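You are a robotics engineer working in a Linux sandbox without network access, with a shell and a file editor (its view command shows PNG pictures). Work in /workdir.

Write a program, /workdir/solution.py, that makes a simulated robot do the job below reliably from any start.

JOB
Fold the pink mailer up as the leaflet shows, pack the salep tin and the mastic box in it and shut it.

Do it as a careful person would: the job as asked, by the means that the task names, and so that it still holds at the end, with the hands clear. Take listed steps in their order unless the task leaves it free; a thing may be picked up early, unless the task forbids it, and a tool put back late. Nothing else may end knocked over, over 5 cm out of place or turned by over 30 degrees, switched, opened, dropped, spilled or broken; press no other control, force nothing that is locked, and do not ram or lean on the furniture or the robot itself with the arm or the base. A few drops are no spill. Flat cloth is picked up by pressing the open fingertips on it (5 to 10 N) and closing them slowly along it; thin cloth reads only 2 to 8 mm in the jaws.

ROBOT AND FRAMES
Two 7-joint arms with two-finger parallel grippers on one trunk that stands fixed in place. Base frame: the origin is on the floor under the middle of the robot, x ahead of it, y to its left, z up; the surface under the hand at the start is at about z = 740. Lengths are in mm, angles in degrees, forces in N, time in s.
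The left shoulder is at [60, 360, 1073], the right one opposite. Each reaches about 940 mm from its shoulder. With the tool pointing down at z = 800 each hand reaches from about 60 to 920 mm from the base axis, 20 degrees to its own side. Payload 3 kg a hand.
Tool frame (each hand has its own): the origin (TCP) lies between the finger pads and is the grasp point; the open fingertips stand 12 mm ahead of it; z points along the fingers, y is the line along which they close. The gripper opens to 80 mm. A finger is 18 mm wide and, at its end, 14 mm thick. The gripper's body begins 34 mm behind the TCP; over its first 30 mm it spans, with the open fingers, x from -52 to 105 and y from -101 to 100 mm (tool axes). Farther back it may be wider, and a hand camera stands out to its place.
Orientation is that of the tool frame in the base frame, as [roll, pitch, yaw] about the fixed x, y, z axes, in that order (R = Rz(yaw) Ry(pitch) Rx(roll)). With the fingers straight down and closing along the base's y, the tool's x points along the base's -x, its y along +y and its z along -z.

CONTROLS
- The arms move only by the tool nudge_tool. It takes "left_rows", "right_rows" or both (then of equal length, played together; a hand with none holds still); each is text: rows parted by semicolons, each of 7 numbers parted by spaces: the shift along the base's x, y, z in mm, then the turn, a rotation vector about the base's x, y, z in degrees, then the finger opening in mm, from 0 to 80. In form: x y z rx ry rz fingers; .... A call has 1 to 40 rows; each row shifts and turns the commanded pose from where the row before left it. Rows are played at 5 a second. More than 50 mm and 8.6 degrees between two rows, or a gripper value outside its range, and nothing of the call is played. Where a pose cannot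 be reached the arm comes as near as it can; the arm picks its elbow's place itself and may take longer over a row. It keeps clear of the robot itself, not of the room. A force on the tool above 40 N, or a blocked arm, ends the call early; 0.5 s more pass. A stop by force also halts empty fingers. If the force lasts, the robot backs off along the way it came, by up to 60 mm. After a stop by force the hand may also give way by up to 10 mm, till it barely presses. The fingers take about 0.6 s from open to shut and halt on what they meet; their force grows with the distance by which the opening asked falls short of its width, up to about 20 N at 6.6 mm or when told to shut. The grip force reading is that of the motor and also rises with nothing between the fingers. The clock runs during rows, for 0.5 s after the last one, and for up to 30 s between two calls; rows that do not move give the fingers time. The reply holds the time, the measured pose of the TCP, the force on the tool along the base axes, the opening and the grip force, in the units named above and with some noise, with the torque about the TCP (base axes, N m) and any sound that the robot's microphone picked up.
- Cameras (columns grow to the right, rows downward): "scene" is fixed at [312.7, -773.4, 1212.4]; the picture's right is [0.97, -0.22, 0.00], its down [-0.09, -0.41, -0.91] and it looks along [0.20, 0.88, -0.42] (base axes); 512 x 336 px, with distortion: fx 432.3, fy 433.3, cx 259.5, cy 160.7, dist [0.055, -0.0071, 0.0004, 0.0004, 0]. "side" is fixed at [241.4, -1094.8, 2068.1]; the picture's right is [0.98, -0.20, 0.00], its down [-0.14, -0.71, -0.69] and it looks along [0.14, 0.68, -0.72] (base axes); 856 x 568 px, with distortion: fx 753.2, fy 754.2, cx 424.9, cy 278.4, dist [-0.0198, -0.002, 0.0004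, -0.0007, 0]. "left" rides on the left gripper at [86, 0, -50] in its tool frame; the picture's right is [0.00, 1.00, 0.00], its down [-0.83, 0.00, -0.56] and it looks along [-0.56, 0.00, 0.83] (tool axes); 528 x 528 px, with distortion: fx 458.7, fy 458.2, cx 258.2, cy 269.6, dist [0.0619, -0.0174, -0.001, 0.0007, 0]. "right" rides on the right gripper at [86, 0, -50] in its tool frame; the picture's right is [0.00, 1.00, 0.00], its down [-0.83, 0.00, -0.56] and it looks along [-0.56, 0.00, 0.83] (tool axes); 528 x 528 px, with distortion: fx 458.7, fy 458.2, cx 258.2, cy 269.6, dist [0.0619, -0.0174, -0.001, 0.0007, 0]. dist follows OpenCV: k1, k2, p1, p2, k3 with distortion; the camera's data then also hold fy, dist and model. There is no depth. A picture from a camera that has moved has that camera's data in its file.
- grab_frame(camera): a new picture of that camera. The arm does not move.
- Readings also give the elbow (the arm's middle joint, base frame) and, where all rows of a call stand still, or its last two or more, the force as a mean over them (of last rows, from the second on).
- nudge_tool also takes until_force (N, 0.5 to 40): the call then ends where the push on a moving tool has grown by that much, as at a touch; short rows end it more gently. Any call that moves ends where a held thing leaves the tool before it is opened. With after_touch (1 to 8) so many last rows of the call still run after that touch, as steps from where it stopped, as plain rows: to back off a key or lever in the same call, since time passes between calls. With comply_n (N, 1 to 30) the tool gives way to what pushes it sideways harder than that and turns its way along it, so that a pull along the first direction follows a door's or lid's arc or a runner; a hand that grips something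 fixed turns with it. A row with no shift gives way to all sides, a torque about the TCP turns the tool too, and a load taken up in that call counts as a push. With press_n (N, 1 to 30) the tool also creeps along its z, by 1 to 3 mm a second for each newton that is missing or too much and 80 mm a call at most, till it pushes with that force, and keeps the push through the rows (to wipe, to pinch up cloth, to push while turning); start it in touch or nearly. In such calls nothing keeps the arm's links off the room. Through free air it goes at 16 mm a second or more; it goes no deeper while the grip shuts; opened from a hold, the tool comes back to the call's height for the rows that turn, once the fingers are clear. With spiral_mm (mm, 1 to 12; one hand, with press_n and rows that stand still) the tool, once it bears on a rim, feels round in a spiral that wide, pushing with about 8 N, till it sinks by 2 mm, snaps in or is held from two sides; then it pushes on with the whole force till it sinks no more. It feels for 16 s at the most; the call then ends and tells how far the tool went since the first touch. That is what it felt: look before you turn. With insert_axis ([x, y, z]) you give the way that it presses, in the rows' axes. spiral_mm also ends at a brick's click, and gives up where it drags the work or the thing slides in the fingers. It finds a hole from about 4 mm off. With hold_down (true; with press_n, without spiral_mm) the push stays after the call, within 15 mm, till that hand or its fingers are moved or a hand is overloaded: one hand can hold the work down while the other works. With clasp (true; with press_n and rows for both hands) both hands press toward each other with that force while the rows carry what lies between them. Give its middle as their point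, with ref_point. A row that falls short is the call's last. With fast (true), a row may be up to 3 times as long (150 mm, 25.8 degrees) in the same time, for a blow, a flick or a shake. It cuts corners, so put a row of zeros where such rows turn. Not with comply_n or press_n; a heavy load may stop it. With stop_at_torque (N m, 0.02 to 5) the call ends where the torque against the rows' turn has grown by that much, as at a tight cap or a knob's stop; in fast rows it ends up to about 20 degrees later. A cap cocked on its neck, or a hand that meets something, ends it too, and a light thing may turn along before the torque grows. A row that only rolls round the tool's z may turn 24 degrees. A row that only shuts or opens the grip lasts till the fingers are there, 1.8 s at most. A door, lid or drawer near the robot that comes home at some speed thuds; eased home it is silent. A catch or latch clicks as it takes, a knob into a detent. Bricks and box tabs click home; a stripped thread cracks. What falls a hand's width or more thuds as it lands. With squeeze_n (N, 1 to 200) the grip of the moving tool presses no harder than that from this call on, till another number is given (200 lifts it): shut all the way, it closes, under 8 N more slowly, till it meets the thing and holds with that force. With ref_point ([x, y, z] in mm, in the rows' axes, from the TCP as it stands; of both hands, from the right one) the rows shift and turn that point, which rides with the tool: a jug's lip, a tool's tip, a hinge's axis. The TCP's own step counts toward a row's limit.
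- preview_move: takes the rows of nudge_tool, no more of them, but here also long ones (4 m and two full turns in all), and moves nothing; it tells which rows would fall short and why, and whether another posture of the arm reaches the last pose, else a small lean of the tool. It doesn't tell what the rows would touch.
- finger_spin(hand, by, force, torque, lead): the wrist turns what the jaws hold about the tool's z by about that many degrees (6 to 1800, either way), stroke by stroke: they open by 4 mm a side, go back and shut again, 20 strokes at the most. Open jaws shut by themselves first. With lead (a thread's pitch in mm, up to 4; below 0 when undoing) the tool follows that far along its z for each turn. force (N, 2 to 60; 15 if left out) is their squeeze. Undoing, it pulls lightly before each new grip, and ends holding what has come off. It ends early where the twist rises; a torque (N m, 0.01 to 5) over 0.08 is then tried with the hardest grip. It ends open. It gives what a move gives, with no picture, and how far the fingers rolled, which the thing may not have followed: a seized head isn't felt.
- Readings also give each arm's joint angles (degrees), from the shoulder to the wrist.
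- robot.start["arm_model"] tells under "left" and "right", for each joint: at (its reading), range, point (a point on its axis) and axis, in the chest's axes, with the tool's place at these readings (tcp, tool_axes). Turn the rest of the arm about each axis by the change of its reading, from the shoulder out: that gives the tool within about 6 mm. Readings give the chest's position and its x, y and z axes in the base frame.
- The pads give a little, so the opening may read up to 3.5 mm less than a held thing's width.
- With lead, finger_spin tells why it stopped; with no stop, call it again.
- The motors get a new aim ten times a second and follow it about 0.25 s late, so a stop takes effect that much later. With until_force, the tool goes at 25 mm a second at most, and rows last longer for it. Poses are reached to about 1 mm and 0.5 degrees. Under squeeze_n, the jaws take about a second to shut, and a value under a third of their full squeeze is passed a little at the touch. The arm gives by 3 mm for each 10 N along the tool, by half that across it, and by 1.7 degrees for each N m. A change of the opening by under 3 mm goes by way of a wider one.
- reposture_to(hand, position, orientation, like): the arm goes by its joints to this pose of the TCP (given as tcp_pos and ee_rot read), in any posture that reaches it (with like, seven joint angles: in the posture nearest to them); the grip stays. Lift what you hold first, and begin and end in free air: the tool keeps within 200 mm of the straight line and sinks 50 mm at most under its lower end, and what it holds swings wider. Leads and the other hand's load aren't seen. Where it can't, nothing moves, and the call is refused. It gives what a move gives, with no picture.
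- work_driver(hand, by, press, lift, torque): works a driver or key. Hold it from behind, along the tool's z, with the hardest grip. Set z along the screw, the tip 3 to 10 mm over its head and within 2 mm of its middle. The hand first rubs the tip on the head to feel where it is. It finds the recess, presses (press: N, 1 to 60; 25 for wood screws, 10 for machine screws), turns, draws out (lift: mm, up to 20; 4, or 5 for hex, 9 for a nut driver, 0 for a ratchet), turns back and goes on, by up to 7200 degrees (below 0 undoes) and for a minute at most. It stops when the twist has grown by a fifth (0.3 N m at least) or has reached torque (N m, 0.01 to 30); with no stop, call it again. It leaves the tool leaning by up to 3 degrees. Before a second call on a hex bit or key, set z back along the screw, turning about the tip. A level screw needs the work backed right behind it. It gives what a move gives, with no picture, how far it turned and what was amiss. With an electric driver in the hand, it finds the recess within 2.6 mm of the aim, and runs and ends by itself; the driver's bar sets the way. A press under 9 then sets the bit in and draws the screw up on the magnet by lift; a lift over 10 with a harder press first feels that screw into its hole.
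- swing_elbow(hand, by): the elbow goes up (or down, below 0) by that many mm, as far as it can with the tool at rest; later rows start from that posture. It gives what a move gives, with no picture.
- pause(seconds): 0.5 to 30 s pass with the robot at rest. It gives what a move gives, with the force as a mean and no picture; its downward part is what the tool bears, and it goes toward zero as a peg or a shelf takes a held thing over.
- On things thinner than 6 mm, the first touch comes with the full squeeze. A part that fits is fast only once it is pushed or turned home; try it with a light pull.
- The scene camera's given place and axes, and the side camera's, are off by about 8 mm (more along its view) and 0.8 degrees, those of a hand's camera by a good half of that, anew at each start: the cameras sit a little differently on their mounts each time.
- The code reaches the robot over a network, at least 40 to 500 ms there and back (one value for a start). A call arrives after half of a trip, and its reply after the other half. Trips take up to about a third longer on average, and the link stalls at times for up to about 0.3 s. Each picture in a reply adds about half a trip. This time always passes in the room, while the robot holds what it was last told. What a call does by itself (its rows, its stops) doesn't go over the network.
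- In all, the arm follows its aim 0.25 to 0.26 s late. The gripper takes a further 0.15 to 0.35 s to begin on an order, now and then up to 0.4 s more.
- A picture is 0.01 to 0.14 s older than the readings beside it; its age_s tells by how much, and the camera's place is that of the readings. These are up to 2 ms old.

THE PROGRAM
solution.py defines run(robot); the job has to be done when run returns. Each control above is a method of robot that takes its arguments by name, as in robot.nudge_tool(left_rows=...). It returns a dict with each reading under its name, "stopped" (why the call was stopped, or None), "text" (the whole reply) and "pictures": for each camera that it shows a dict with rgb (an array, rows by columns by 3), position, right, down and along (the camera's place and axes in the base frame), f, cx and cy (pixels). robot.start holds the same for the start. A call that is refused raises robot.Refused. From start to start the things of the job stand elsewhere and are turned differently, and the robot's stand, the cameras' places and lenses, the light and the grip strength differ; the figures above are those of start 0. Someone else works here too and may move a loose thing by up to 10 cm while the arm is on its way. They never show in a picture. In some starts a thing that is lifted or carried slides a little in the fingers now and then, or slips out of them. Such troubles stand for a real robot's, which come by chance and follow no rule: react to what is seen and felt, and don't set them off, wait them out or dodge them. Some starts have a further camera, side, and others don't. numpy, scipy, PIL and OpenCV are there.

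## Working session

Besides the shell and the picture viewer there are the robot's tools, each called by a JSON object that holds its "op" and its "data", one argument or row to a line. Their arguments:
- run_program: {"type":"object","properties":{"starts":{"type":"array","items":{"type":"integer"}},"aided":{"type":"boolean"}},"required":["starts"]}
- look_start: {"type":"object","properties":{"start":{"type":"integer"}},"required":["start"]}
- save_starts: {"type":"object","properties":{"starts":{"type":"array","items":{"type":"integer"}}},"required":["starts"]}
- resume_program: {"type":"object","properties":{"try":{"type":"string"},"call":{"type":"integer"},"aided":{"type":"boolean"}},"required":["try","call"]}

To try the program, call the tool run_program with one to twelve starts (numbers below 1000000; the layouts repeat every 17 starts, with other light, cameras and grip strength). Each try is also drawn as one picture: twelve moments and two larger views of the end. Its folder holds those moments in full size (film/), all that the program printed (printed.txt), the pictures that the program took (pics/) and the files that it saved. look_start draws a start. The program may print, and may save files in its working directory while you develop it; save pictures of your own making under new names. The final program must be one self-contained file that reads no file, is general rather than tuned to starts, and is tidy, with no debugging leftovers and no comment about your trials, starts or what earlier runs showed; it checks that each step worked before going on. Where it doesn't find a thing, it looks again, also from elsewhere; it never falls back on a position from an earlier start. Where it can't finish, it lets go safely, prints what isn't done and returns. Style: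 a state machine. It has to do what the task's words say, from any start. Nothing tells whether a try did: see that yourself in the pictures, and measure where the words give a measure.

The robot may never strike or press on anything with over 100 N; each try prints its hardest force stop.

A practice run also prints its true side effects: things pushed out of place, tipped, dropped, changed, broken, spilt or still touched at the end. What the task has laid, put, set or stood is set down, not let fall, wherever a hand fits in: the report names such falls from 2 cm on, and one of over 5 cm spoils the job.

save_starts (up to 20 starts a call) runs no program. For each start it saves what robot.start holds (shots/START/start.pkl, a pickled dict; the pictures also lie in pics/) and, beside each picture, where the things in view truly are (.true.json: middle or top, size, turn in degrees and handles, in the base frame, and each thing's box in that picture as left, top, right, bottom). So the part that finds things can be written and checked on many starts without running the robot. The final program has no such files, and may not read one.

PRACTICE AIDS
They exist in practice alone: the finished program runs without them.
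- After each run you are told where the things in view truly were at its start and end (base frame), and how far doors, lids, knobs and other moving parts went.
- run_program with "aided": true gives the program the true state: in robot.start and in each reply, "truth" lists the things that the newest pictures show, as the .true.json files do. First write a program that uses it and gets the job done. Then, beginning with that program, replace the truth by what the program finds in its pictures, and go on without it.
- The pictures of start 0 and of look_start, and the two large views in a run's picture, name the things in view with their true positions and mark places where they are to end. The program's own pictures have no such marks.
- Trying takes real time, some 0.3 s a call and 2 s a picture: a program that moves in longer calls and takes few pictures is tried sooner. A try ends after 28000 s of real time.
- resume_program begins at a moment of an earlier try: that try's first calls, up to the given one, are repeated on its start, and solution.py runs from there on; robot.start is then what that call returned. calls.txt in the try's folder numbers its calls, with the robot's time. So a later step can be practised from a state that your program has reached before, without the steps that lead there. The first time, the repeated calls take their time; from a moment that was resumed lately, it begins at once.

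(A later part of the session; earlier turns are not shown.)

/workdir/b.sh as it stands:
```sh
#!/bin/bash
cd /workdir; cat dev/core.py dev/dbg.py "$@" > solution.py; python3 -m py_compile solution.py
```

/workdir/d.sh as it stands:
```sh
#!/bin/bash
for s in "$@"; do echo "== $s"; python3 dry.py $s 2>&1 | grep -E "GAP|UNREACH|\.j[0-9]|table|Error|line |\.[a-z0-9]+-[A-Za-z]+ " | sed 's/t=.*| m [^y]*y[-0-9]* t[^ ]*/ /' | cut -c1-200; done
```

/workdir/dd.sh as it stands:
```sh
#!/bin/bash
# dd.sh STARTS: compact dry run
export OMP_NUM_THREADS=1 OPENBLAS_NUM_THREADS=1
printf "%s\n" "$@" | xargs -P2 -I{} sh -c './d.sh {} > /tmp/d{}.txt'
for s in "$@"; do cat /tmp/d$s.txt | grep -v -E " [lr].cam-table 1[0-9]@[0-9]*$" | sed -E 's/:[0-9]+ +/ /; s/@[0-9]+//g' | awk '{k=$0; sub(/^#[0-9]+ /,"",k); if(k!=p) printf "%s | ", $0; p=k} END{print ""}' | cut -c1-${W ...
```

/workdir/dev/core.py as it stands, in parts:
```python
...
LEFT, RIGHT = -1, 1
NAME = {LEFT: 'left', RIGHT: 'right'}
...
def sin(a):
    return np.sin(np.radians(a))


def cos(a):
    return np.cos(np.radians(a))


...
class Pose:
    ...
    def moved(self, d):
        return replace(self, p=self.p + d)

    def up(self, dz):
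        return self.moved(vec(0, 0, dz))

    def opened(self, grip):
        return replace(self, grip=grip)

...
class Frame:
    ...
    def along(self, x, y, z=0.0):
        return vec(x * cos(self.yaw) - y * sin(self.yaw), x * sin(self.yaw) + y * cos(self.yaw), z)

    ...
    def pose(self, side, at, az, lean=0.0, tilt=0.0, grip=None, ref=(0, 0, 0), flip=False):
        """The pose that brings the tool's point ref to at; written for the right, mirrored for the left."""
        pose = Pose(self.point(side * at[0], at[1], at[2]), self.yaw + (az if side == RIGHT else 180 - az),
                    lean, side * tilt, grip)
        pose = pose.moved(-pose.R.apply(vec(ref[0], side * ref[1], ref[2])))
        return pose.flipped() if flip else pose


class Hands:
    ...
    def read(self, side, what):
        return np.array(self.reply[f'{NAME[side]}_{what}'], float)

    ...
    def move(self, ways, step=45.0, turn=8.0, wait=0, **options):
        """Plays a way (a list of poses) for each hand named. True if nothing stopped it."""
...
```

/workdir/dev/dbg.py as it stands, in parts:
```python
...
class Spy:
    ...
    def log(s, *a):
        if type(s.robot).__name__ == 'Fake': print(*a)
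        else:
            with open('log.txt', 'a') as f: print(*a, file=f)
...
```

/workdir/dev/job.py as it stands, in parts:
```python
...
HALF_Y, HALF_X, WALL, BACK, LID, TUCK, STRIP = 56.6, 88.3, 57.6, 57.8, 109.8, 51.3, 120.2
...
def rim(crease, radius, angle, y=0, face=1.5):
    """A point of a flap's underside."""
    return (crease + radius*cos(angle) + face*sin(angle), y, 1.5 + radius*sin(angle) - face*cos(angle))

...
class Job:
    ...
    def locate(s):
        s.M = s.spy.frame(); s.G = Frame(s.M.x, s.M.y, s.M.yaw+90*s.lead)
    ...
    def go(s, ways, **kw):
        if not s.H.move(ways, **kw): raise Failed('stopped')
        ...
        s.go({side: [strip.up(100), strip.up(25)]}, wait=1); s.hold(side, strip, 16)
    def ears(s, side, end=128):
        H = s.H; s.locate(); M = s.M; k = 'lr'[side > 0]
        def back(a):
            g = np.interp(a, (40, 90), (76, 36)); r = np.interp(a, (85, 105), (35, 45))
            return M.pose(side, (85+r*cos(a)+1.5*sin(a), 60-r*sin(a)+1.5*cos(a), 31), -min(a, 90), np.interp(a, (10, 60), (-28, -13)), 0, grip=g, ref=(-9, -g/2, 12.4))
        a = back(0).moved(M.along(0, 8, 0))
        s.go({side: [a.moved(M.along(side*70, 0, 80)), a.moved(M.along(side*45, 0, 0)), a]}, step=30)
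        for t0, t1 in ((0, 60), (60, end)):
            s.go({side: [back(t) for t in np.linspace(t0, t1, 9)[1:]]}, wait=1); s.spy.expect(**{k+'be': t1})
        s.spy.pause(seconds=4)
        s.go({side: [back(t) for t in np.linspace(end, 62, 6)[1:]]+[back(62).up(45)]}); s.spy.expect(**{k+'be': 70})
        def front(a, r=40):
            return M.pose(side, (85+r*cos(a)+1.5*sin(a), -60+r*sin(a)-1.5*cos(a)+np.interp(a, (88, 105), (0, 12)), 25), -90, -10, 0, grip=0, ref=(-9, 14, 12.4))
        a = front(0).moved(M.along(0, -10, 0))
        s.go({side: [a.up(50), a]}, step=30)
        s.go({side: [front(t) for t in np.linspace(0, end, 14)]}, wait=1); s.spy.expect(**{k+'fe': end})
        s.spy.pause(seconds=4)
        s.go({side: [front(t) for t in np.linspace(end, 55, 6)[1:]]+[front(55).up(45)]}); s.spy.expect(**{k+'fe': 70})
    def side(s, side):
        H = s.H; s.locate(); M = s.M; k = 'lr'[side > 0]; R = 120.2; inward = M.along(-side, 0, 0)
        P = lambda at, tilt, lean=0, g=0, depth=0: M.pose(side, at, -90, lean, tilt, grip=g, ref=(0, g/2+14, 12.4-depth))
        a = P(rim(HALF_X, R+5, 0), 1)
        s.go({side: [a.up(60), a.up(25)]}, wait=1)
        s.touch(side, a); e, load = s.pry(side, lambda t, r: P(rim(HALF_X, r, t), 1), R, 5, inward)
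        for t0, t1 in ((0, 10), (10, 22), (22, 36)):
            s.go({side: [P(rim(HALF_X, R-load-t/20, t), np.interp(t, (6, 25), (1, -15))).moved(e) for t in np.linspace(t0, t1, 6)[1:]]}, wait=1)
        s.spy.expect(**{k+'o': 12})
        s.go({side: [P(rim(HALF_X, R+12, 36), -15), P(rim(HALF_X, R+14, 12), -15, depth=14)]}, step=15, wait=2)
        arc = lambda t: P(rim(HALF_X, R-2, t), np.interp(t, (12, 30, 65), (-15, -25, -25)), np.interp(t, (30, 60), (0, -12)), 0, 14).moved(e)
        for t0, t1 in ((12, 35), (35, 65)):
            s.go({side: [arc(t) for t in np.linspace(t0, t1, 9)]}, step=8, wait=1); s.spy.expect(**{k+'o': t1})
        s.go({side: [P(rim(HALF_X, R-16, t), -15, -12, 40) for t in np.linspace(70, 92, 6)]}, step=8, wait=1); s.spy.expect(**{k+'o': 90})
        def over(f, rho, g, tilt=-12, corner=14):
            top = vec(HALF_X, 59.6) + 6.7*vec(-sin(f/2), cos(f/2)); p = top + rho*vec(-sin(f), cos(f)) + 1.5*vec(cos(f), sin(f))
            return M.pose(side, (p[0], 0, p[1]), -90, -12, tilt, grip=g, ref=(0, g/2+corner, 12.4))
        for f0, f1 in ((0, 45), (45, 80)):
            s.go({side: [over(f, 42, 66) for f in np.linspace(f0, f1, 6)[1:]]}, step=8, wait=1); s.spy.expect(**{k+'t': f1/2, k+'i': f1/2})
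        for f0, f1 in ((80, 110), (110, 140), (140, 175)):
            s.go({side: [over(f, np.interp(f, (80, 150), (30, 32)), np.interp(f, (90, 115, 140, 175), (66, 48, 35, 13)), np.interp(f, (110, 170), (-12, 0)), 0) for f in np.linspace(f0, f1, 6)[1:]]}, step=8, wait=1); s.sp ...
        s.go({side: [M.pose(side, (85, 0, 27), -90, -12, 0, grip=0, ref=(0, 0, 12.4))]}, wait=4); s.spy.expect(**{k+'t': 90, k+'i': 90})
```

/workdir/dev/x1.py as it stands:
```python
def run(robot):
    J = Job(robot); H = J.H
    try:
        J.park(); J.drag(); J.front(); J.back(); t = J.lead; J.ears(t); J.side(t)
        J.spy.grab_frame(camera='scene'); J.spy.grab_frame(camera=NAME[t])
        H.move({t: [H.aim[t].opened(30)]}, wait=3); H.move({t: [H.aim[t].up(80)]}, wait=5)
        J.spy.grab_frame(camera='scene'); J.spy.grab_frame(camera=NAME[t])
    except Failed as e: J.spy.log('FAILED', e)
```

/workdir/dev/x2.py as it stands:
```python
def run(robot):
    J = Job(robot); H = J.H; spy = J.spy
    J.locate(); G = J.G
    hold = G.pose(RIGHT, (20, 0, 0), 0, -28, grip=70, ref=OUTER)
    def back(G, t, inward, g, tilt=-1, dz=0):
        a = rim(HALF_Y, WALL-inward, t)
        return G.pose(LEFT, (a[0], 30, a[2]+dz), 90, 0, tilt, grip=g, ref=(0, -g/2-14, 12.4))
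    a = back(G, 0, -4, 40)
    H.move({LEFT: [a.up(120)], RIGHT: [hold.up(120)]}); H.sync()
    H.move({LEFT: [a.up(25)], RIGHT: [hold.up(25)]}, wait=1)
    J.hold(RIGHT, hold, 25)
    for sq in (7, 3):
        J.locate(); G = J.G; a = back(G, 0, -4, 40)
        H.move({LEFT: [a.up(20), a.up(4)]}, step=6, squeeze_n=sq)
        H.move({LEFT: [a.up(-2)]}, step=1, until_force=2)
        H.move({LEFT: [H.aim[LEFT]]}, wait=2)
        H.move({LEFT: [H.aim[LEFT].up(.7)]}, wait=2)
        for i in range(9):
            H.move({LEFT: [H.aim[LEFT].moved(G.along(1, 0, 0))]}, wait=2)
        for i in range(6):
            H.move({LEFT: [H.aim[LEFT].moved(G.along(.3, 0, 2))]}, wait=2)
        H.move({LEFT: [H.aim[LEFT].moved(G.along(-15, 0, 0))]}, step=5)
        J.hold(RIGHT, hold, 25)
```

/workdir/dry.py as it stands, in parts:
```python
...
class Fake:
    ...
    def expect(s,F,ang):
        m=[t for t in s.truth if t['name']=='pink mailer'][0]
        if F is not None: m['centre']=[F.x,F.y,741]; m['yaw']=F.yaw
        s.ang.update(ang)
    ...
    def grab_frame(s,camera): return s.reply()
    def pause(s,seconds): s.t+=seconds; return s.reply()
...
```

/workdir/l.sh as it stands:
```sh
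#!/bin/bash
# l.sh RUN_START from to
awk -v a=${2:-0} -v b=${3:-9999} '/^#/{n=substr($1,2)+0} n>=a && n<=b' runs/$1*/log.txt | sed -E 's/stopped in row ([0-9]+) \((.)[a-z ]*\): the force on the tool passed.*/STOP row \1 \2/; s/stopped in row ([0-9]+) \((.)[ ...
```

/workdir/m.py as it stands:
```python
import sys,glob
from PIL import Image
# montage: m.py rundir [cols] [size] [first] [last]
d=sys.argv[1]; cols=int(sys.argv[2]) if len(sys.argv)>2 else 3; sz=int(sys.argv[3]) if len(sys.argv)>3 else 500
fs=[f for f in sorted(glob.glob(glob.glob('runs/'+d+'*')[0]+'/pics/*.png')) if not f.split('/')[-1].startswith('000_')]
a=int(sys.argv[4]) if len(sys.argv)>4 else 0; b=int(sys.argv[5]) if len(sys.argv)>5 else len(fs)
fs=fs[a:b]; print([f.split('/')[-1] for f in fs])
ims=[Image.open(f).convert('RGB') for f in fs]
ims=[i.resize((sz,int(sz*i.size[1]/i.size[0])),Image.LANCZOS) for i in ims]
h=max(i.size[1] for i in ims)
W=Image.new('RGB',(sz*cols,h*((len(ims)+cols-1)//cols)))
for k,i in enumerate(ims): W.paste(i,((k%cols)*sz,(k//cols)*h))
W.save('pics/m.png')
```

```bash
cd /workdir && W=210 ./l.sh 042_start15 14 | cut -c1-210; W=210 ./l.sh 042_start9 72
```

```text
14 lift R[-8.7 30.6 125.4] f[0.3 -0.1 0.2] g80 | m 599 77 y180 
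15 lift L[-24.4 -132.8 38.1] f[0.1 -0.2 0.2] g0.0 R[-8.2 30.1 40.8] f[0.1 -0.3 0.0] g80 | m 599 77 y180 
16 touch L[-24.4 -132.3 12.7] f[0.2 -0.1 0.3] g0 | m 599 77 y180 
17 touch L[-24.5 -132.3 12.7] f[0.7 0.0 3.0] g0 | m 599 77 y180 
18 hold R[-7.7 28.8 18.0] f[1.6 0.3 2.5] g80 | m 599 77 y180 
19 bear R[-7.7 28.7 17.9] f[1.4 3.1 10.6] g80 | m 599 77 y180 
20 bear R[-7.7 28.7 17.8] f[4.4 3.1 14.7] g80 | m 599 77 y180 
21 bear R[-7.7 28.7 17.8] f[0.3 3.8 16.5] g80 | m 599 77 y180 
22 pry L[-23.8 -128.8 12.5] f[0.1 -2.6 3.7] g0 | m 599 77 y180 
23 bear L[-23.3 -127.1 12.5] f[0.3 -3.7 2.3] g0 | m 599 77 y180 
24 bear L[-23.2 -126.9 12.5] f[-0.8 -7.1 2.0] g0 | m 599 77 y180 
25 bear L[-23.2 -126.9 12.7] f[0.3 -5.0 -0.4] g0 | m 599 77 y180 
26 bear L[-23.3 -126.6 12.7] f[0.6 -8.5 0.8] g0 | m 599 77 y180 
error 1.4 load 3.6
27 lift L[-23.1 -101.3 51.7] f[-0.2 -6.0 2.6] g0 | F=59 | m 600 76 y180 
28 lift L[-22.6 -135.6 61.9] f[1.6 0.6 -0.2] g0 | F=27 | m 599 76 y180 
29 lift R[-7.7 27.3 44.7] f[-0.8 -0.4 -0.9] g80 | F=27 | m 599 76 y180 
30 over L[-0.9 -151.4 63.8] f[0.0 -0.3 0.7] g30.2 R[-0.0 65.4 40.9] f[-0.3 -0.4 0.6] g70 | F=27 | m 599 76 y180 
31 over L[-2.1 -136.6 24.0] f[-0.1 0.5 0.5] g30 | F=27 | m 599 76 y180 
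32 hold R[0.1 65.0 17.9] f[0.7 -0.3 1.8] g70 | F=27 | m 599 76 y180 
33 bear R[0.1 65.0 17.7] f[3.2 0.7 8.9] g70 | F=27 | m 599 76 y180 
34 bear R[0.1 66.0 17.6] f[0.8 2.5 13.6] g70 | F=27 | m 599 77 y180 
35 bear R[0.1 66.0 17.6] f[0.5 1.0 15.2] g70 | F=27 | m 599 77 y180 
36 over L[-1.3 -40.2 37.6] f[0.6 -15.5 4.8] g29 | F=141 B=3 lfe=-7 rfe=-7 | m 601 73 744 y179 t3 
37 over | F=143 B=2 lfe=-14 rfe=-14 | m 601 73 743 y179 t2 
38 over L[0.8 -108.4 104.0] f[-0.2 0.6 0.8] g30 | F=85 | m 601 74 y179 
39 over R[1.6 64.3 114.5] f[1.0 1.0 -1.0] g70 | F=85 | m 600 74 y179 
40 lift R[-24.1 293.3 122.8] f[0.2 0.0 -0.6] g0 | F=85 | m 600 74 y179 
41 lift L[-8.7 139.2 124.1] f[-0.2 -1.4 -0.3] g79 | F=85 | m 600 74 y179 
42 lift L[-7.4 139.3 40.2] f[-0.3 -0.2 0.5] g79.8 R[-23.6 295.6 38.3] f[0.5 -0.8 -0.4] g0 | F=85 | m 600 74 y179 
43 touch R[-23.7 294.6 12.3] f[0.0 -0.3 0.3] g0 | F=85 | m 600 74 y179 
44 touch R[-23.7 294.7 12.3] f[0.7 0.4 1.9] g0 | F=85 | m 600 74 y179 
45 hold L[-7.4 138.7 17.9] f[-1.0 0.8 1.3] g79 | F=85 | m 601 74 y179 
46 bear L[-8.3 138.1 17.9] f[0.5 -1.5 8.0] g79 | F=85 | m 601 73 y179 
47 bear L[-8.4 138.1 17.8] f[4.2 -4.4 14.3] g79 | F=85 | m 601 73 y179 
48 bear L[-8.4 138.1 17.7] f[1.4 -2.4 15.7] g79 | F=85 | m 601 73 y179 
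49 bear L[-8.4 138.1 17.7] f[2.4 -3.4 17.7] g79 | F=85 | m 601 73 y179 
50 bear L[-8.4 138.1 17.7] f[-1.1 -3.1 17.3] g79 | F=85 | m 601 73 y179 
51 pry R[-22.5 291.8 12.4] f[0.7 5.1 4.5] g0 | F=85 | m 601 73 y179 
52 bear R[-22.1 288.9 12.9] f[0.6 0.2 -0.2] g0 | F=85 | m 601 73 y179 
53 bear R[-22.1 288.5 12.9] f[-2.0 5.8 1.8] g0 | F=85 | m 601 73 y179 
54 bear R[-22.6 289.1 12.8] f[1.1 8.7 1.0] g0 | F=85 | m 601 74 y179 
error 0.2 load 4.3
55 lift R[-23.2 266.4 45.2] f[-0.8 5.3 2.8] g0 | F=85 T=57 | m 600 74 y180 
56 lift R[-22.0 298.2 56.5] f[1.0 -0.2 0.8] g0 | F=85 T=26 | m 600 74 y180 
57 lift L[-8.1 138.3 45.8] f[-0.0 1.0 -0.7] g79 | F=85 T=26 | m 600 74 y180 
58 over L[-1.0 131.7 41.0] f[-1.1 0.1 -0.9] g70.0 R[-0.1 314.2 62.2] f[-0.4 0.7 -0.4] g30 | F=85 T=26 | m 600 74 y180 
59 over R[0.2 298.6 23.7] f[0.1 1.1 -0.6] g30 | F=85 T=26 | m 600 74 y180 
60 hold L[-1.1 131.3 18.2] f[0.5 -0.8 0.9] g70 | F=85 T=26 | m 600 74 y180 
61 bear L[-1.4 131.5 17.9] f[2.6 -2.9 9.0] g70 | F=85 T=26 | m 600 74 y180 
62 bear L[-0.5 131.7 17.9] f[1.6 -2.1 11.1] g70 | F=85 T=26 | m 601 74 y180 
63 bear L[-0.5 131.7 17.8] f[0.9 -1.9 14.1] g70 | F=85 T=26 | m 601 74 y180 
64 over R[0.3 220.7 45.6] f[-0.4 4.2 -0.5] g30 | F=85 LID=1 T=116 | m 600 74 y180 
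65 over R[1.1 282.3 93.1] f[0.6 -0.1 -0.8] g30 | F=85 T=59 | m 600 74 y180 
66 over L[-0.1 131.3 115.7] f[0.3 -0.1 -0.3] g70 | F=85 T=59 | m 600 74 y180 
67 back L[61.9 -256.2 230.5] f[-0.6 0.2 0.0] g70 | F=85 T=59 | m 600 74 y180 
68 back R[-28.1 261.9 86.5] f[-0.5 -0.1 -0.4] g39 | F=85 T=59 | m 600 74 y180 
69 back R[-27.8 243.6 45.2] f[0.3 0.1 0.1] g39 | F=85 T=59 | m 600 74 y180 
70 back R[-27.9 244.8 45.7] f[-0.2 0.9 3.1] g2 | F=85 T=65 | m 600 75 y180 
71 back R[-26.2 223.4 50.3] f[0.2 -0.3 2.4] g2 | T=91 | m 518 -58 y-90 
72 hold_strip L[-183.7 2.1 41.3] f[0.6 0.2 -0.8] g70 | F=85 T=91 | m 518 -59 y-90 
73 hold L[-182.5 1.5 18.3] f[0.8 -0.2 0.1] g70 | F=85 T=91 | m 518 -59 y-90 
74 bear L[-182.7 1.5 17.5] f[-0.7 -1.6 7.2] g69 | F=85 T=91 | m 518 -59 y-90 
75 bear L[-182.7 1.5 17.4] f[0.5 -1.8 14.6] g69 | F=85 T=91 | m 518 -59 y-90 
76 bear L[-182.7 1.5 17.3] f[0.4 -3.1 16.7] g69 | F=85 T=91 | m 518 -59 y-90 
77 bear L[-182.7 1.5 17.4] f[0.5 -0.1 15.9] g69 | F=85 T=91 | m 518 -59 y-90 
78 back R[-27.1 -116.6 119.7] f[-1.5 4.1 0.6] g2 | F=85 B=138 LID=22 T=-36 lbe=-3 | m 518 -59 y-90 
79 back | F=85 B=140 LID=19 T=-36 lbe=-8 lo=-1 | m 518 -59 y-90 
80 back R[-26.8 72.5 217.8] f[-0.1 0.5 0.5] g1 | F=85 B=81 LID=8 T=-2 lbe=-1 rbe=-1 | m 518 -59 y-90 
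81 back R[-26.6 72.0 217.9] f[-0.3 -0.4 0.0] g49 | F=85 B=81 LID=8 T=-2 lbe=-1 rbe=-1 | m 518 -59 y-90 
82 back R[271.2 21.3 230.8] f[-0.3 0.3 -0.8] g49 | F=85 B=81 LID=8 lbe=-1 | m 518 -59 y-90 
83 ears R[134.2 31.3 39.0] f[0.1 0.5 0.7] g75 | B=81 lbe=-1 rbe=-1 | m 518 -59 y-90 
84 ears R[84.3 5.6 41.5] f[0.6 -0.2 0.6] g59 | B=87 lbe=-1 rbe=58 | m 518 -59 y-90 
85 ears R[40.8 11.4 41.3] f[1.0 -0.4 -1.3] g36 | F=85 B=83 LID=8 lbe=-1 rbe=127 | m 518 -59 y-90 
86 ears | F=85 B=83 LID=8 lbe=-1 rbe=127 | m 518 -59 y-90 
87 ears R[84.2 5.0 87.6] f[-0.1 0.2 -0.1] g58 | B=80 LID=8 lbe=-1 rbe=73 | m 518 -59 y-90 
88 ears R[139.9 -82.3 36.3] f[0.2 0.8 0.1] g0 | F=85 lbe=-1 rbe=73 | m 518 -59 y-90 
89 ears R[122.2 -36.0 37.7] f[1.2 0.2 0.6] g0 | F=91 rfe=58 lbe=-1 rbe=73 | m 527 -37 y-90 STOP row 13 l
FAILED stopped
72 bear R[186.5 -1.5 17.4] f[1.5 -1.4 13.8] g69 | F=84 T=91 | m 491 62 y-90 
73 bear R[186.5 -1.5 17.3] f[0.7 -0.1 16.6] g69 | F=84 T=91 | m 491 62 y-90 
74 back L[29.2 -116.7 119.0] f[2.2 3.0 1.8] g2 | F=84 B=138 LID=22 T=-37 rbe=-4 | m 491 62 y-90 
75 back | F=84 B=140 LID=20 T=-36 rbe=-8 | m 491 62 y-90 
76 back L[28.8 71.1 217.4] f[-0.9 -0.5 1.7] g2 | F=84 B=81 LID=8 T=-2 lbe=-1 rbe=-1 | m 491 62 y-90 
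77 back L[28.8 71.3 216.9] f[0.4 -0.8 1.1] g50 | F=84 B=81 LID=8 T=-2 lbe=-1 rbe=-1 | m 491 62 y-90 
78 back L[-269.4 51.1 230.7] f[-0.4 -0.8 0.3] g50 | F=84 B=81 LID=8 lbe=-1 rbe=-1 | m 491 62 y-90 
79 ears L[-135.6 32.2 39.0] f[-0.1 0.1 0.2] g75 | B=81 lbe=-1 rbe=-1 | m 491 62 y-90 
80 ears L[-85.6 6.9 41.3] f[-0.6 0.4 0.5] g60 | B=88 lbe=56 rbe=-1 | m 491 62 y-90 
81 ears L[-42.8 13.0 42.0] f[-0.0 -0.4 -0.8] g36 | F=84 B=84 LID=8 lbe=128 rbe=-1 | m 491 62 y-90 
82 ears | F=84 B=84 LID=8 lbe=127 rbe=-1 | m 491 62 y-90 
83 ears L[-84.8 7.3 86.1] f[0.7 0.4 -0.4] g58 | B=80 LID=8 lbe=73 rbe=-1 | m 491 62 y-90 
84 ears L[-141.6 -80.4 36.1] f[-0.1 0.4 -0.9] g0 | F=84 lbe=73 rbe=-1 | m 491 62 y-90 
85 ears L[-118.1 -31.3 36.8] f[0.9 0.9 0.4] g0 | F=91 lfe=67 lbe=73 rbe=-1 | m 494 52 y-89 STOP row 11 r
FAILED stopped
```

View /workdir/runs/042_start15/film.png

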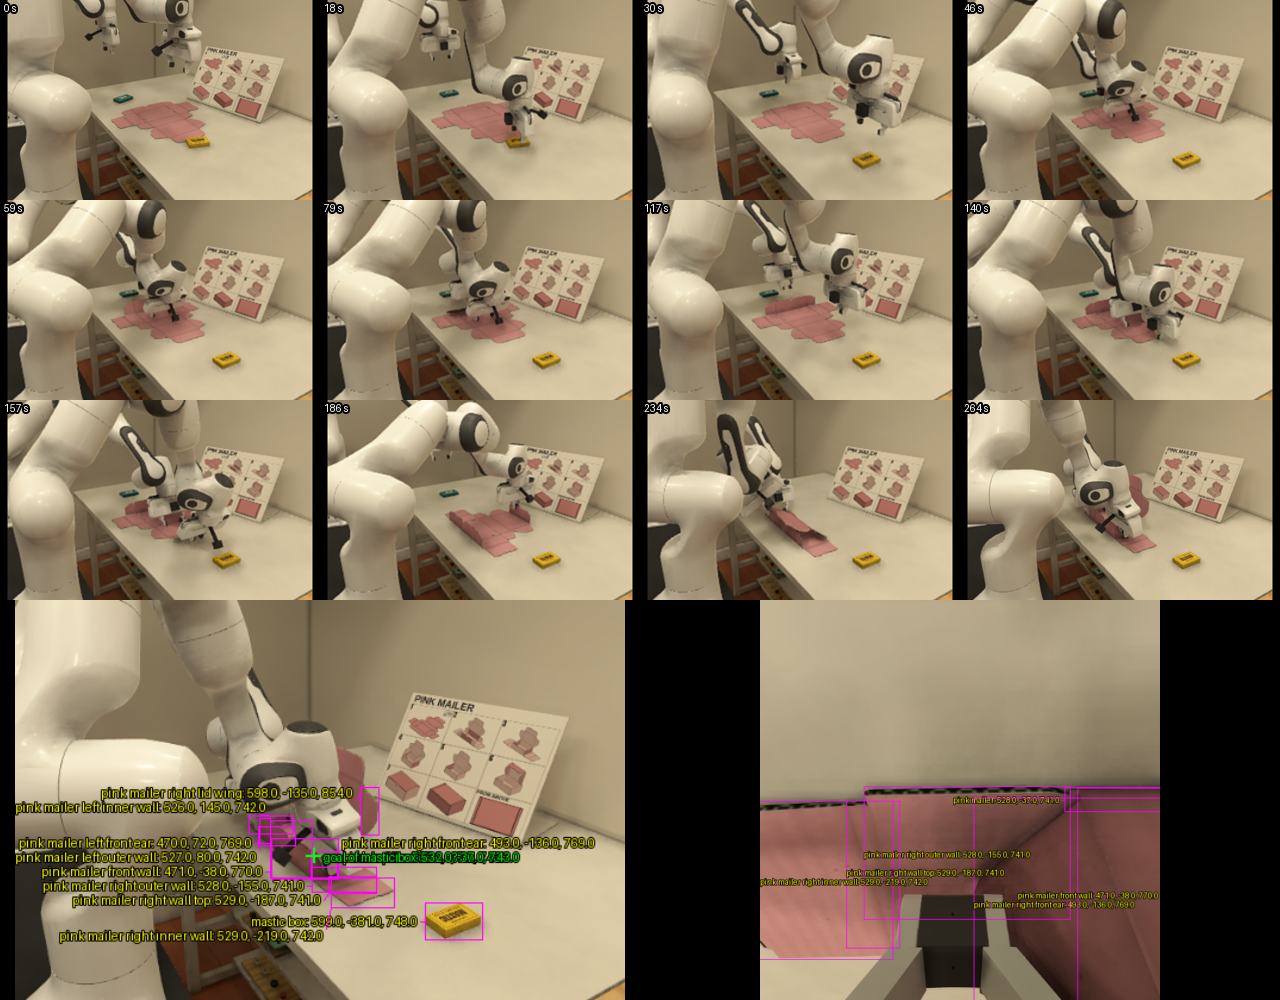

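```bash
cd /workdir && python3 - <<'E'
s=open('dev/job.py').read()
old=s[s.index("    def ears(s"):s.index("    def side(s")]
new='''    def back_ear(s, side, end=128):
        H = s.H; s.locate(); M = s.M; k = 'lr'[side > 0]
        def back(a):
            g = np.interp(a, (40, 90), (76, 36)); r = np.interp(a, (85, 105), (35, 45))
            return M.pose(side, (85+r*cos(a)+1.5*sin(a), 60-r*sin(a)+1.5*cos(a), 31), -min(a, 90), np.interp(a, (10, 60), (-28, -13)), 0, grip=g, ref=(-9, -g/2, 12.4))
        a = back(0).moved(M.along(0, 8, 0))
        s.go({side: [a.moved(M.along(side*70, 0, 80)), a.moved(M.along(side*45, 0, 0)), a]}, step=30)
        s.go({side: [back(t) for t in np.linspace(0, end, 17)[1:]]}, wait=1); s.spy.expect(**{k+'be': end})
        s.spy.pause(seconds=4)
        s.go({side: [back(t) for t in np.linspace(end, 62, 6)[1:]]+[back(62).up(45)]}); s.spy.expect(**{k+'be': 70})
    def front_ear(s, side, end=125):
        H = s.H; s.locate(); M = s.M; k = 'lr'[side > 0]
        def front(a, r=38):
            return M.pose(side, (85+r*cos(a)+1.5*sin(a), -60+r*sin(a)-1.5*cos(a)+np.interp(a, (88, 105), (0, 14)), 30), -90, -10, -20, grip=0, ref=(-9, 14, 12.4))
        a = front(0).moved(M.along(0, -10, 0))
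        s.go({side: [a.up(50), a]}, step=30)
        for t0, t1 in ((0, 30), (30, 60), (60, 90), (90, end)):
            s.go({side: [front(t) for t in np.linspace(t0, t1, 5)[1:]]}, wait=1); s.spy.expect(**{k+'fe': t1})
        s.spy.pause(seconds=4)
        s.go({side: [front(t) for t in np.linspace(end, 55, 6)[1:]]+[front(55).up(45)]}); s.spy.expect(**{k+'fe': 70})
'''
s=s.replace(old,new)
open('dev/job.py','w').write(s)
open('dev/x2.py','w').write('''def run(robot):
    J = Job(robot, RIGHT); H = J.H
    try:
        t = J.lead; J.front_ear(t); J.side(t)
        J.spy.grab_frame(camera='scene'); J.spy.grab_frame(camera=NAME[t])
        H.move({t: [H.aim[t].opened(30)]}, wait=3); H.move({t: [H.aim[t].up(80)]}, wait=5)
    except Failed as e: J.spy.log('FAILED', e)
    J.spy.grab_frame(camera='scene'); J.spy.grab_frame(camera=NAME[t])
''')
s=open('dev/x1.py').read().replace("J.ears(t);","J.back_ear(t); J.front_ear(t);")
open('dev/x1.py','w').write(s)
E
./b.sh dev/job.py dev/x1.py; W=900 ./dd.sh 15; ./b.sh dev/job.py dev/x2.py; tail -5 runs/042_start15/calls.txt | cut -c1-150
```

```text
== 15 | 
85 252.1 s nudge_tool
86 256.7 s pause
87 259.2 s nudge_tool
88 261.1 s nudge_tool
89 264.2 s nudge_tool
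```

{"op": "resume_program", "data": {
  "try": "042_start15",
  "call": 87,
  "aided": true
}}

```text
start 15: the program ran to its end; ended at 317 s after 32 calls; force stops 0; side effects: parcel left inner is still touched; picture: runs/043_start15/film.png
truly, at the start (base frame, mm): pink mailer middle [599.0, 77.0, 741.0], turned 180.0 degrees; salep tin middle [537.0, 322.0, 748.0], turned 17.0 degrees; pink mailer inside top [599.0, 73.0, 743.0], turned 180.0 degrees; mastic box middle [590.0, -238.0, 748.0], turned 162.0 degrees; pink mailer tuck flap middle [598.0, -173.0, 741.0], turned to -0.0 degrees (shut 90.0, open 0.0); pink mailer lid middle [598.0, -93.0, 741.0], turned to -0.0 degrees (shut 90.0, open 0.0); pink mailer right lid wing middle [500.0, -93.0, 741.0], turned to 0.0 degrees (shut 90.0, open 0.0); pink mailer back wall middle [599.0, -9.0, 741.0], turned to -0.0 degrees (shut 90.0, open 0.0); pink mailer left lid wing middle [697.0, -94.0, 741.0], turned to 0.0 degrees (shut 90.0, open 0.0); pink mailer right front ear middle [489.0, 161.0, 741.0], turned to -0.0 degrees (shut 90.0, open 0.0); pink mailer right back ear middle [489.0, -7.0, 741.0], turned to 0.0 degrees (shut 90.0, open 0.0); pink mailer front wall middle [599.0, 162.0, 741.0], turned to 0.0 degrees (shut 90.0, open 0.0); pink mailer left back ear middle [709.0, -8.0, 741.0], turned to 0.0 degrees (shut 90.0, open 0.0); pink mailer right outer wall middle [482.0, 77.0, 741.0], turned to -0.0 degrees (shut 90.0, open 0.0); pink mailer right wall top middle [449.0, 77.0, 741.0], turned to 0.0 degrees (shut 90.0, open 0.0); pink mailer right inner wall middle [417.0, 77.0, 741.0], turned to 0.0 degrees (shut 90.0, open 0.0)
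truly, at the end (base frame, mm): pink mailer middle [519.0, -59.0, 742.0], turned -90.0 degrees; salep tin middle [598.0, 380.0, 748.0], turned 0.0 degrees; pink mailer inside top [523.0, -59.0, 743.0], turned -90.0 degrees; mastic box middle [599.0, -381.0, 748.0], turned 179.0 degrees; pink mailer left inner wall middle [519.0, 123.0, 741.0], turned to 0.3 degrees (shut 90.0, open 0.0); pink mailer left wall top middle [519.0, 91.0, 741.0], turned to -0.3 degrees (shut 90.0, open 0.0); pink mailer left outer wall middle [519.0, 59.0, 742.0], turned to -0.0 degrees (shut 90.0, open 0.0); pink mailer right lid wing middle [587.0, -157.0, 855.0], turned to 0.2 degrees (shut 90.0, open 0.0); pink mailer right front ear middle [481.0, -151.0, 773.0], turned to 73.3 degrees (shut 90.0, open 0.0); pink mailer right back ear middle [556.0, -151.0, 773.0], turned to 72.9 degrees (shut 90.0, open 0.0); pink mailer left back ear middle [581.0, 51.0, 769.0], turned to -1.0 degrees (shut 90.0, open 0.0); pink mailer left front ear middle [458.0, 51.0, 769.0], turned to -0.5 degrees (shut 90.0, open 0.0); pink mailer lid middle [587.0, -59.0, 854.0], turned to 7.6 degrees (shut 90.0, open 0.0); pink mailer right outer wall middle [519.0, -176.0, 745.0], turned to 6.3 degrees (shut 90.0, open 0.0); pink mailer right wall top middle [519.0, -208.0, 748.0], turned to 1.1 degrees (shut 90.0, open 0.0); pink mailer tuck flap middle [591.0, -59.0, 934.0], turned to -1.7 degrees (shut 90.0, open 0.0)
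truly, parts that move: pink mailer tuck flap turns from 90 (shut) to 0 (open) degrees: -0 at the start, -35.8 to 116.9 on the way, -1.7 at the end; pink mailer lid turns from 90 (shut) to 0 (open) degrees: -0 at the start, -0.1 to 21.6 on the way, 7.6 at the end; pink mailer right lid wing turns from 90 (shut) to 0 (open) degrees: 0 at the start, 0 to 0.2 on the way, 0.2 at the end; pink mailer back wall turns from 90 (shut) to 0 (open) degrees: -0 at the start, -0.1 to 139.7 on the way, 80.4 at the end; pink mailer left lid wing turns from 90 (shut) to 0 (open) degrees: 0 at the start, 0 to 0.2 on the way, 0.2 at the end; pink mailer right front ear turns from 90 (shut) to 0 (open) degrees: -0 at the start, -13.8 to 129.2 on the way, 73.3 at the end; pink mailer right back ear turns from 90 (shut) to 0 (open) degrees: 0 at the start, -1.1 to 129.5 on the way, 72.9 at the end; pink mailer front wall turns from 90 (shut) to 0 (open) degrees: 0 at the start, 0 to 143 on the way, 80.1 at the end
```

```bash
cd /workdir && W=210 ./l.sh 043_start15
```

```text
1 front_ear R[138.9 -80.4 34.3] f[-0.2 0.2 0.1] g0 | F=85 lbe=-1 rbe=74 | m 518 -61 y-90 
2 front_ear R[135.1 -53.1 33.9] f[1.3 -0.0 0.1] g0 | F=86 rfe=26 lbe=-1 rbe=74 | m 519 -61 y-90 
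3 front_ear R[121.7 -38.1 34.0] f[0.1 -1.3 -0.2] g0 | F=87 rfe=58 lbe=-1 rbe=74 | m 519 -61 y-90 
4 front_ear R[102.8 -31.2 33.8] f[0.7 -0.9 -0.3] g0 | F=87 rfe=90 lbe=-1 rbe=74 | m 519 -61 y-90 
5 front_ear R[81.3 -24.3 34.2] f[0.5 1.0 0.7] g0 | F=84 B=80 rfe=129 lbe=-1 rbe=74 | m 519 -61 y-90 
6 front_ear | F=84 B=80 rfe=129 lbe=-1 rbe=74 | m 519 -61 y-90 
7 front_ear R[123.9 -41.1 79.2] f[0.5 0.1 -0.1] g0 | F=81 rfe=74 lbe=-1 rbe=74 | m 519 -61 y-90 
8 side R[226.2 0.4 36.0] f[-0.9 -0.6 0.2] g0 | rfe=74 lbe=-1 rbe=74 | m 519 -61 y-90 
9 touch R[226.4 0.7 12.6] f[2.2 -1.9 5.2] g0 | rfe=74 lbe=-1 rbe=74 | m 519 -61 y-90 
10 pry R[224.5 1.0 12.5] f[4.9 -2.3 6.0] g0 | rfe=74 lbe=-1 rbe=74 | m 519 -61 y-90 
11 bear R[222.1 -0.0 12.5] f[1.0 0.4 0.4] g0 | rfe=74 lbe=-1 rbe=74 | m 519 -61 y-90 
12 bear R[221.8 -0.3 12.7] f[2.2 0.2 0.5] g0 | rfe=74 lbe=-1 rbe=74 | m 519 -61 y-90 
13 bear R[221.6 -0.3 12.6] f[5.0 0.1 -0.4] g0 | rfe=74 lbe=-1 rbe=74 | m 519 -61 y-90 
error 0.7 load 1.2
14 side R[220.9 -0.0 30.9] f[3.7 0.3 0.1] g0 | rfe=74 lbe=-1 rbe=74 ro=5 rt=4 ri=4 | m 520 -60 y-90 
15 side R[215.1 1.0 52.6] f[3.7 -1.1 1.8] g0 | rfe=74 lbe=-1 rbe=74 ro=12 rt=10 ri=9 | m 519 -60 y-90 
16 side R[201.1 0.5 76.7] f[2.8 1.2 1.7] g0 | rfe=73 lbe=-1 rbe=74 ro=22 rt=14 ri=12 | m 519 -60 y-90 
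17 side R[233.1 0.4 21.5] f[-0.3 -0.5 -1.0] g0 | rfe=73 lbe=-1 rbe=74 ro=5 | m 519 -60 y-90 
18 side R[201.0 0.1 59.9] f[3.2 0.3 1.9] g0 | rfe=73 lbe=-1 rbe=74 ro=4 rt=16 ri=36 | m 520 -58 y-90 
19 side R[153.5 1.2 99.6] f[0.0 0.0 0.2] g0 | rfe=73 lbe=-1 rbe=74 ro=6 rt=1 ri=13 | m 520 -58 y-90 
20 side R[123.8 -1.0 107.8] f[0.0 0.4 0.9] g39 | LID=8 rfe=73 lbe=-1 rbe=74 ro=6 rt=1 ri=13 | m 520 -58 y-90 
21 side R[108.1 -0.4 98.6] f[-0.6 0.7 -1.1] g66 | LID=8 rfe=73 lbe=-1 rbe=74 ro=6 rt=1 ri=13 | m 520 -58 y-90 
22 side R[93.6 -1.0 74.9] f[0.1 -0.0 -0.4] g66 | F=81 rfe=73 lbe=-1 rbe=74 ro=6 rt=1 ri=13 | m 520 -58 y-90 
23 side R[83.6 -1.4 59.9] f[0.1 -0.1 0.3] g51 | F=81 rfe=73 lbe=-1 rbe=74 ro=6 rt=1 ri=13 | m 520 -58 y-90 
24 side R[81.1 -2.3 47.9] f[-0.0 -0.1 0.4] g34 | F=81 rfe=73 lbe=-1 rbe=74 ro=6 rt=1 ri=13 | m 520 -58 y-90 
25 side R[86.2 -2.8 40.0] f[-0.4 -0.1 1.3] g13 | F=80 rfe=72 lbe=-1 rbe=74 ro=6 rt=1 ri=13 | m 520 -58 y-90 
26 side R[86.0 -1.8 39.0] f[0.9 1.6 2.0] g0 | F=80 rfe=80 lbe=-1 rbe=74 ro=6 rt=1 ri=13 | m 519 -59 y-90 
27 run | F=80 rfe=80 lbe=-1 rbe=74 ro=6 rt=1 ri=13 | m 519 -59 y-90 scene
28 run | F=80 rfe=80 lbe=-1 rbe=74 ro=6 rt=1 ri=13 | m 519 -59 y-90 right
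29 run R[85.9 -1.7 38.3] f[-1.3 0.3 0.6] g30 | F=80 rfe=73 lbe=-1 rbe=73 ro=6 rt=1 ri=13 | m 519 -59 y-90 
30 run R[85.4 -2.3 118.2] f[-0.7 0.3 -0.6] g30 | LID=8 T=-2 rfe=73 lbe=-1 rbe=73 ro=6 rt=1 | m 519 -59 y-90 
31 run | LID=8 T=-2 rfe=73 lbe=-1 rbe=73 ro=6 rt=1 | m 519 -59 y-90 scene
32 run | LID=8 T=-2 rfe=73 lbe=-1 rbe=73 ro=6 rt=1 | m 519 -59 y-90 right
```

```bash
cd /workdir && python3 - <<'E'
s=open('dev/job.py').read()
a=s.index("        for t0, t1 in ((0, 10), (10, 22), (22, 36)):"); b=s.index("        s.go({side: [P(rim(HALF_X, R-16, t)")
new='''        for t0, t1 in ((0, 20), (20, 42)):
            s.go({side: [P(rim(HALF_X, R-load-t/20, t), np.interp(t, (6, 25), (1, -15))).moved(e) for t in np.linspace(t0, t1, 8)[1:]]}, wait=1)
        s.spy.expect(**{k+'o': 8})
        arc = lambda t, r: P(rim(HALF_X, r, t), np.interp(t, (6, 30), (-4, -25)), np.interp(t, (30, 60), (0, -12)), 0, 9).moved(e)
        s.go({side: [P(rim(HALF_X, R+12, 42), -15), arc(20, R+14), arc(6, R+10)]}, step=15, wait=2)
        for t0, t1 in ((6, 20), (20, 40), (40, 65)):
            s.go({side: [arc(t, R-4) for t in np.linspace(t0, t1, 7)]}, step=8, wait=1); s.spy.expect(**{k+'o': t1})
'''
s=s[:a]+new+s[b:]
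open('dev/job.py','w').write(s)
s=open('dev/x2.py').read().replace("J.front_ear(t); ","")
open('dev/x2.py','w').write(s)
E
./b.sh dev/job.py dev/x2.py; sed -n 90,96p runs/043_start15/calls.txt
```

```text
90 263.5 s nudge_tool
91 265.2 s nudge_tool
92 266.9 s nudge_tool
93 271.6 s pause
94 273.4 s nudge_tool
95 275.3 s nudge_tool
96 277.6 s nudge_tool
```

{"op": "resume_program", "data": {
  "try": "043_start15",
  "call": 94,
  "aided": true
}}

```text
start 15: the program ran to its end; ended at 320 s after 25 calls; force stops 0; side effects: parcel left inner is still touched; picture: runs/044_start15/film.png
truly, at the start (base frame, mm): pink mailer middle [599.0, 77.0, 741.0], turned 180.0 degrees; salep tin middle [537.0, 322.0, 748.0], turned 17.0 degrees; pink mailer inside top [599.0, 73.0, 743.0], turned 180.0 degrees; mastic box middle [590.0, -238.0, 748.0], turned 162.0 degrees; pink mailer tuck flap middle [598.0, -173.0, 741.0], turned to -0.0 degrees (shut 90.0, open 0.0); pink mailer lid middle [598.0, -93.0, 741.0], turned to -0.0 degrees (shut 90.0, open 0.0); pink mailer right lid wing middle [500.0, -93.0, 741.0], turned to 0.0 degrees (shut 90.0, open 0.0); pink mailer back wall middle [599.0, -9.0, 741.0], turned to -0.0 degrees (shut 90.0, open 0.0); pink mailer left lid wing middle [697.0, -94.0, 741.0], turned to 0.0 degrees (shut 90.0, open 0.0); pink mailer right front ear middle [489.0, 161.0, 741.0], turned to -0.0 degrees (shut 90.0, open 0.0); pink mailer right back ear middle [489.0, -7.0, 741.0], turned to 0.0 degrees (shut 90.0, open 0.0); pink mailer front wall middle [599.0, 162.0, 741.0], turned to 0.0 degrees (shut 90.0, open 0.0); pink mailer left back ear middle [709.0, -8.0, 741.0], turned to 0.0 degrees (shut 90.0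, open 0.0); pink mailer right outer wall middle [482.0, 77.0, 741.0], turned to -0.0 degrees (shut 90.0, open 0.0); pink mailer right wall top middle [449.0, 77.0, 741.0], turned to 0.0 degrees (shut 90.0, open 0.0); pink mailer right inner wall middle [417.0, 77.0, 741.0], turned to 0.0 degrees (shut 90.0, open 0.0)
truly, at the end (base frame, mm): pink mailer middle [518.0, -61.0, 742.0], turned -90.0 degrees; pink mailer inside top [522.0, -61.0, 743.0], turned -90.0 degrees; mastic box middle [599.0, -381.0, 748.0], turned 179.0 degrees; pink mailer left inner wall middle [519.0, 120.0, 741.0], turned to 0.3 degrees (shut 90.0, open 0.0); pink mailer left wall top middle [519.0, 89.0, 741.0], turned to -0.2 degrees (shut 90.0, open 0.0); pink mailer right inner wall middle [518.0, -164.0, 810.0], turned to 63.6 degrees (shut 90.0, open 0.0); pink mailer left outer wall middle [519.0, 56.0, 742.0], turned to -0.1 degrees (shut 90.0, open 0.0); pink mailer right lid wing middle [591.0, -160.0, 854.0], turned to 0.1 degrees (shut 90.0, open 0.0); pink mailer right wall top middle [518.0, -187.0, 790.0], turned to 29.9 degrees (shut 90.0, open 0.0); pink mailer right front ear middle [480.0, -151.0, 773.0], turned to 77.4 degrees (shut 90.0, open 0.0); pink mailer right back ear middle [557.0, -152.0, 774.0], turned to 77.0 degrees (shut 90.0, open 0.0); pink mailer right outer wall middle [518.0, -168.0, 764.0], turned to 50.6 degrees (shut 90.0, open 0.0); pink mailer left back ear middle [581.0, 48.0, 769.0], turned to -1.0 degrees (shut 90.0, open 0.0); pink mailer left front ear middle [457.0, 49.0, 769.0], turned to -0.5 degrees (shut 90.0, open 0.0); pink mailer lid middle [591.0, -62.0, 853.0], turned to 7.6 degrees (shut 90.0, open 0.0); pink mailer front wall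 middle [456.0, -61.0, 770.0], turned to 78.5 degrees (shut 90.0, open 0.0)
truly, parts that move: pink mailer tuck flap turns from 90 (shut) to 0 (open) degrees: -0 at the start, -0 to -0 on the way, -0 at the end; pink mailer lid turns from 90 (shut) to 0 (open) degrees: -0 at the start, -0 to 7.7 on the way, 7.6 at the end; pink mailer right lid wing turns from 90 (shut) to 0 (open) degrees: 0 at the start, 0 to 0.2 on the way, 0.1 at the end; pink mailer back wall turns from 90 (shut) to 0 (open) degrees: -0 at the start, -0 to 80.4 on the way, 77.9 at the end; pink mailer left lid wing turns from 90 (shut) to 0 (open) degrees: 0 at the start, 0 to 0.2 on the way, 0.2 at the end; pink mailer right front ear turns from 90 (shut) to 0 (open) degrees: -0 at the start, -0.5 to 129.8 on the way, 77.4 at the end; pink mailer right back ear turns from 90 (shut) to 0 (open) degrees: 0 at the start, 0 to 103 on the way, 77 at the end; pink mailer front wall turns from 90 (shut) to 0 (open) degrees: 0 at the start, 0 to 87.4 on the way, 78.5 at the end
```

```bash
cd /workdir && W=210 ./l.sh 044_start15; python3 m.py 044 2 520
```

```text
1 side R[227.9 1.2 36.8] f[-0.4 0.2 0.0] g0 | B=80 rfe=74 lbe=-1 rbe=74 | m 519 -61 y-90 
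2 touch R[227.9 1.1 12.4] f[-0.4 -0.7 3.0] g0 | B=80 rfe=74 lbe=-1 rbe=74 | m 519 -61 y-90 
3 pry R[224.0 0.2 12.3] f[1.6 -0.6 2.9] g0 | B=80 rfe=74 lbe=-1 rbe=74 | m 519 -61 y-90 
4 bear R[222.0 0.2 12.5] f[-0.2 -0.3 -0.6] g0 | B=80 rfe=74 lbe=-1 rbe=74 | m 519 -61 y-90 
5 bear R[221.9 0.2 12.5] f[2.7 1.3 1.5] g0 | B=80 rfe=74 lbe=-1 rbe=74 | m 519 -61 y-90 
6 bear R[221.7 0.2 12.5] f[3.9 -0.0 0.2] g0 | B=80 rfe=74 lbe=-1 rbe=74 | m 519 -61 y-90 
error 0.6 load 2.7
7 side R[216.6 0.9 49.0] f[3.4 -0.2 0.3] g0 | B=80 rfe=74 lbe=-1 rbe=74 ro=10 rt=10 ri=9 | m 519 -60 y-90 
8 side R[193.6 0.1 85.9] f[1.3 -0.0 1.9] g0 | B=80 rfe=74 lbe=-1 rbe=74 ro=27 rt=14 ri=13 | m 519 -60 y-90 
9 side R[233.5 0.5 14.7] f[0.2 0.8 -0.3] g0 | B=80 rfe=74 lbe=-1 rbe=74 ro=8 | m 519 -60 y-90 
10 side R[213.8 0.4 38.1] f[2.0 0.7 0.4] g0 | B=80 rfe=74 lbe=-1 rbe=74 ro=18 rt=4 ri=3 | m 519 -60 y-90 
11 side R[194.5 1.2 72.1] f[0.9 0.3 0.8] g0 | B=80 rfe=74 lbe=-1 rbe=74 lo=2 ro=28 rt=9 ri=8 | m 519 -60 745 y-90 t2 
12 side R[155.0 0.9 103.0] f[0.6 -0.4 0.1] g0 | LID=8 rfe=78 lbe=-1 rbe=78 lo=2 ro=54 rt=9 ri=8 | m 519 -60 744 y-90 t2 
13 side R[123.1 -0.4 108.0] f[-0.1 0.1 0.4] g39 | LID=8 rfe=88 lbe=-1 rbe=88 ro=86 rt=7 ri=6 | m 519 -61 y-90 
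14 side R[107.0 1.1 98.8] f[1.3 -0.8 0.8] g65 | B=75 LID=8 rfe=104 lbe=-1 rbe=103 ro=93 rt=24 ri=13 | m 518 -61 y-90 
15 side R[92.2 0.9 76.3] f[0.7 1.0 2.2] g65 | F=77 B=76 rfe=102 lbe=-1 rbe=103 ro=93 rt=58 ri=15 | m 518 -61 y-90 
16 side R[81.6 -0.0 61.5] f[-0.5 -1.6 4.5] g51 | F=77 B=76 rfe=99 lbe=-1 rbe=101 ro=92 rt=58 ri=52 | m 518 -61 y-90 
17 side R[79.1 -0.9 49.8] f[-1.7 -0.8 6.6] g34 | F=77 B=76 rfe=89 lbe=-1 rbe=89 ro=88 rt=50 ri=90 | m 518 -61 y-90 
18 side R[79.3 -0.8 46.7] f[-9.2 -1.4 15.0] g21 | F=77 B=76 rfe=89 lbe=-1 rbe=89 ro=89 rt=44 ri=110 | m 518 -61 y-90 
19 side R[80.0 -1.0 46.4] f[-10.0 -1.2 17.5] g20 | F=78 B=77 rfe=89 lbe=-1 rbe=89 ro=90 rt=43 ri=113 | m 518 -61 y-90 
20 run | F=78 B=77 rfe=89 lbe=-1 rbe=89 ro=90 rt=43 ri=114 | m 518 -61 y-90 scene
21 run | F=78 B=77 rfe=89 lbe=-1 rbe=89 ro=90 rt=44 ri=114 | m 518 -61 y-90 right
22 run R[80.2 -1.2 45.9] f[-2.3 0.9 -0.1] g29 | F=78 B=78 rfe=89 lbe=-1 rbe=89 ro=89 rt=45 ri=106 | m 518 -61 y-90 
23 run R[85.4 -1.5 117.8] f[-0.3 -0.1 -1.0] g29 | F=78 LID=8 rfe=77 lbe=-1 rbe=77 ro=51 rt=30 ri=64 | m 518 -61 y-90 
24 run | F=78 LID=8 rfe=77 lbe=-1 rbe=77 ro=51 rt=30 ri=64 | m 518 -61 y-90 scene
25 run | F=78 LID=8 rfe=77 lbe=-1 rbe=77 ro=51 rt=30 ri=64 | m 518 -61 y-90 right
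['146_scene.png', '147_right.png', '150_scene.png', '151_right.png']
```

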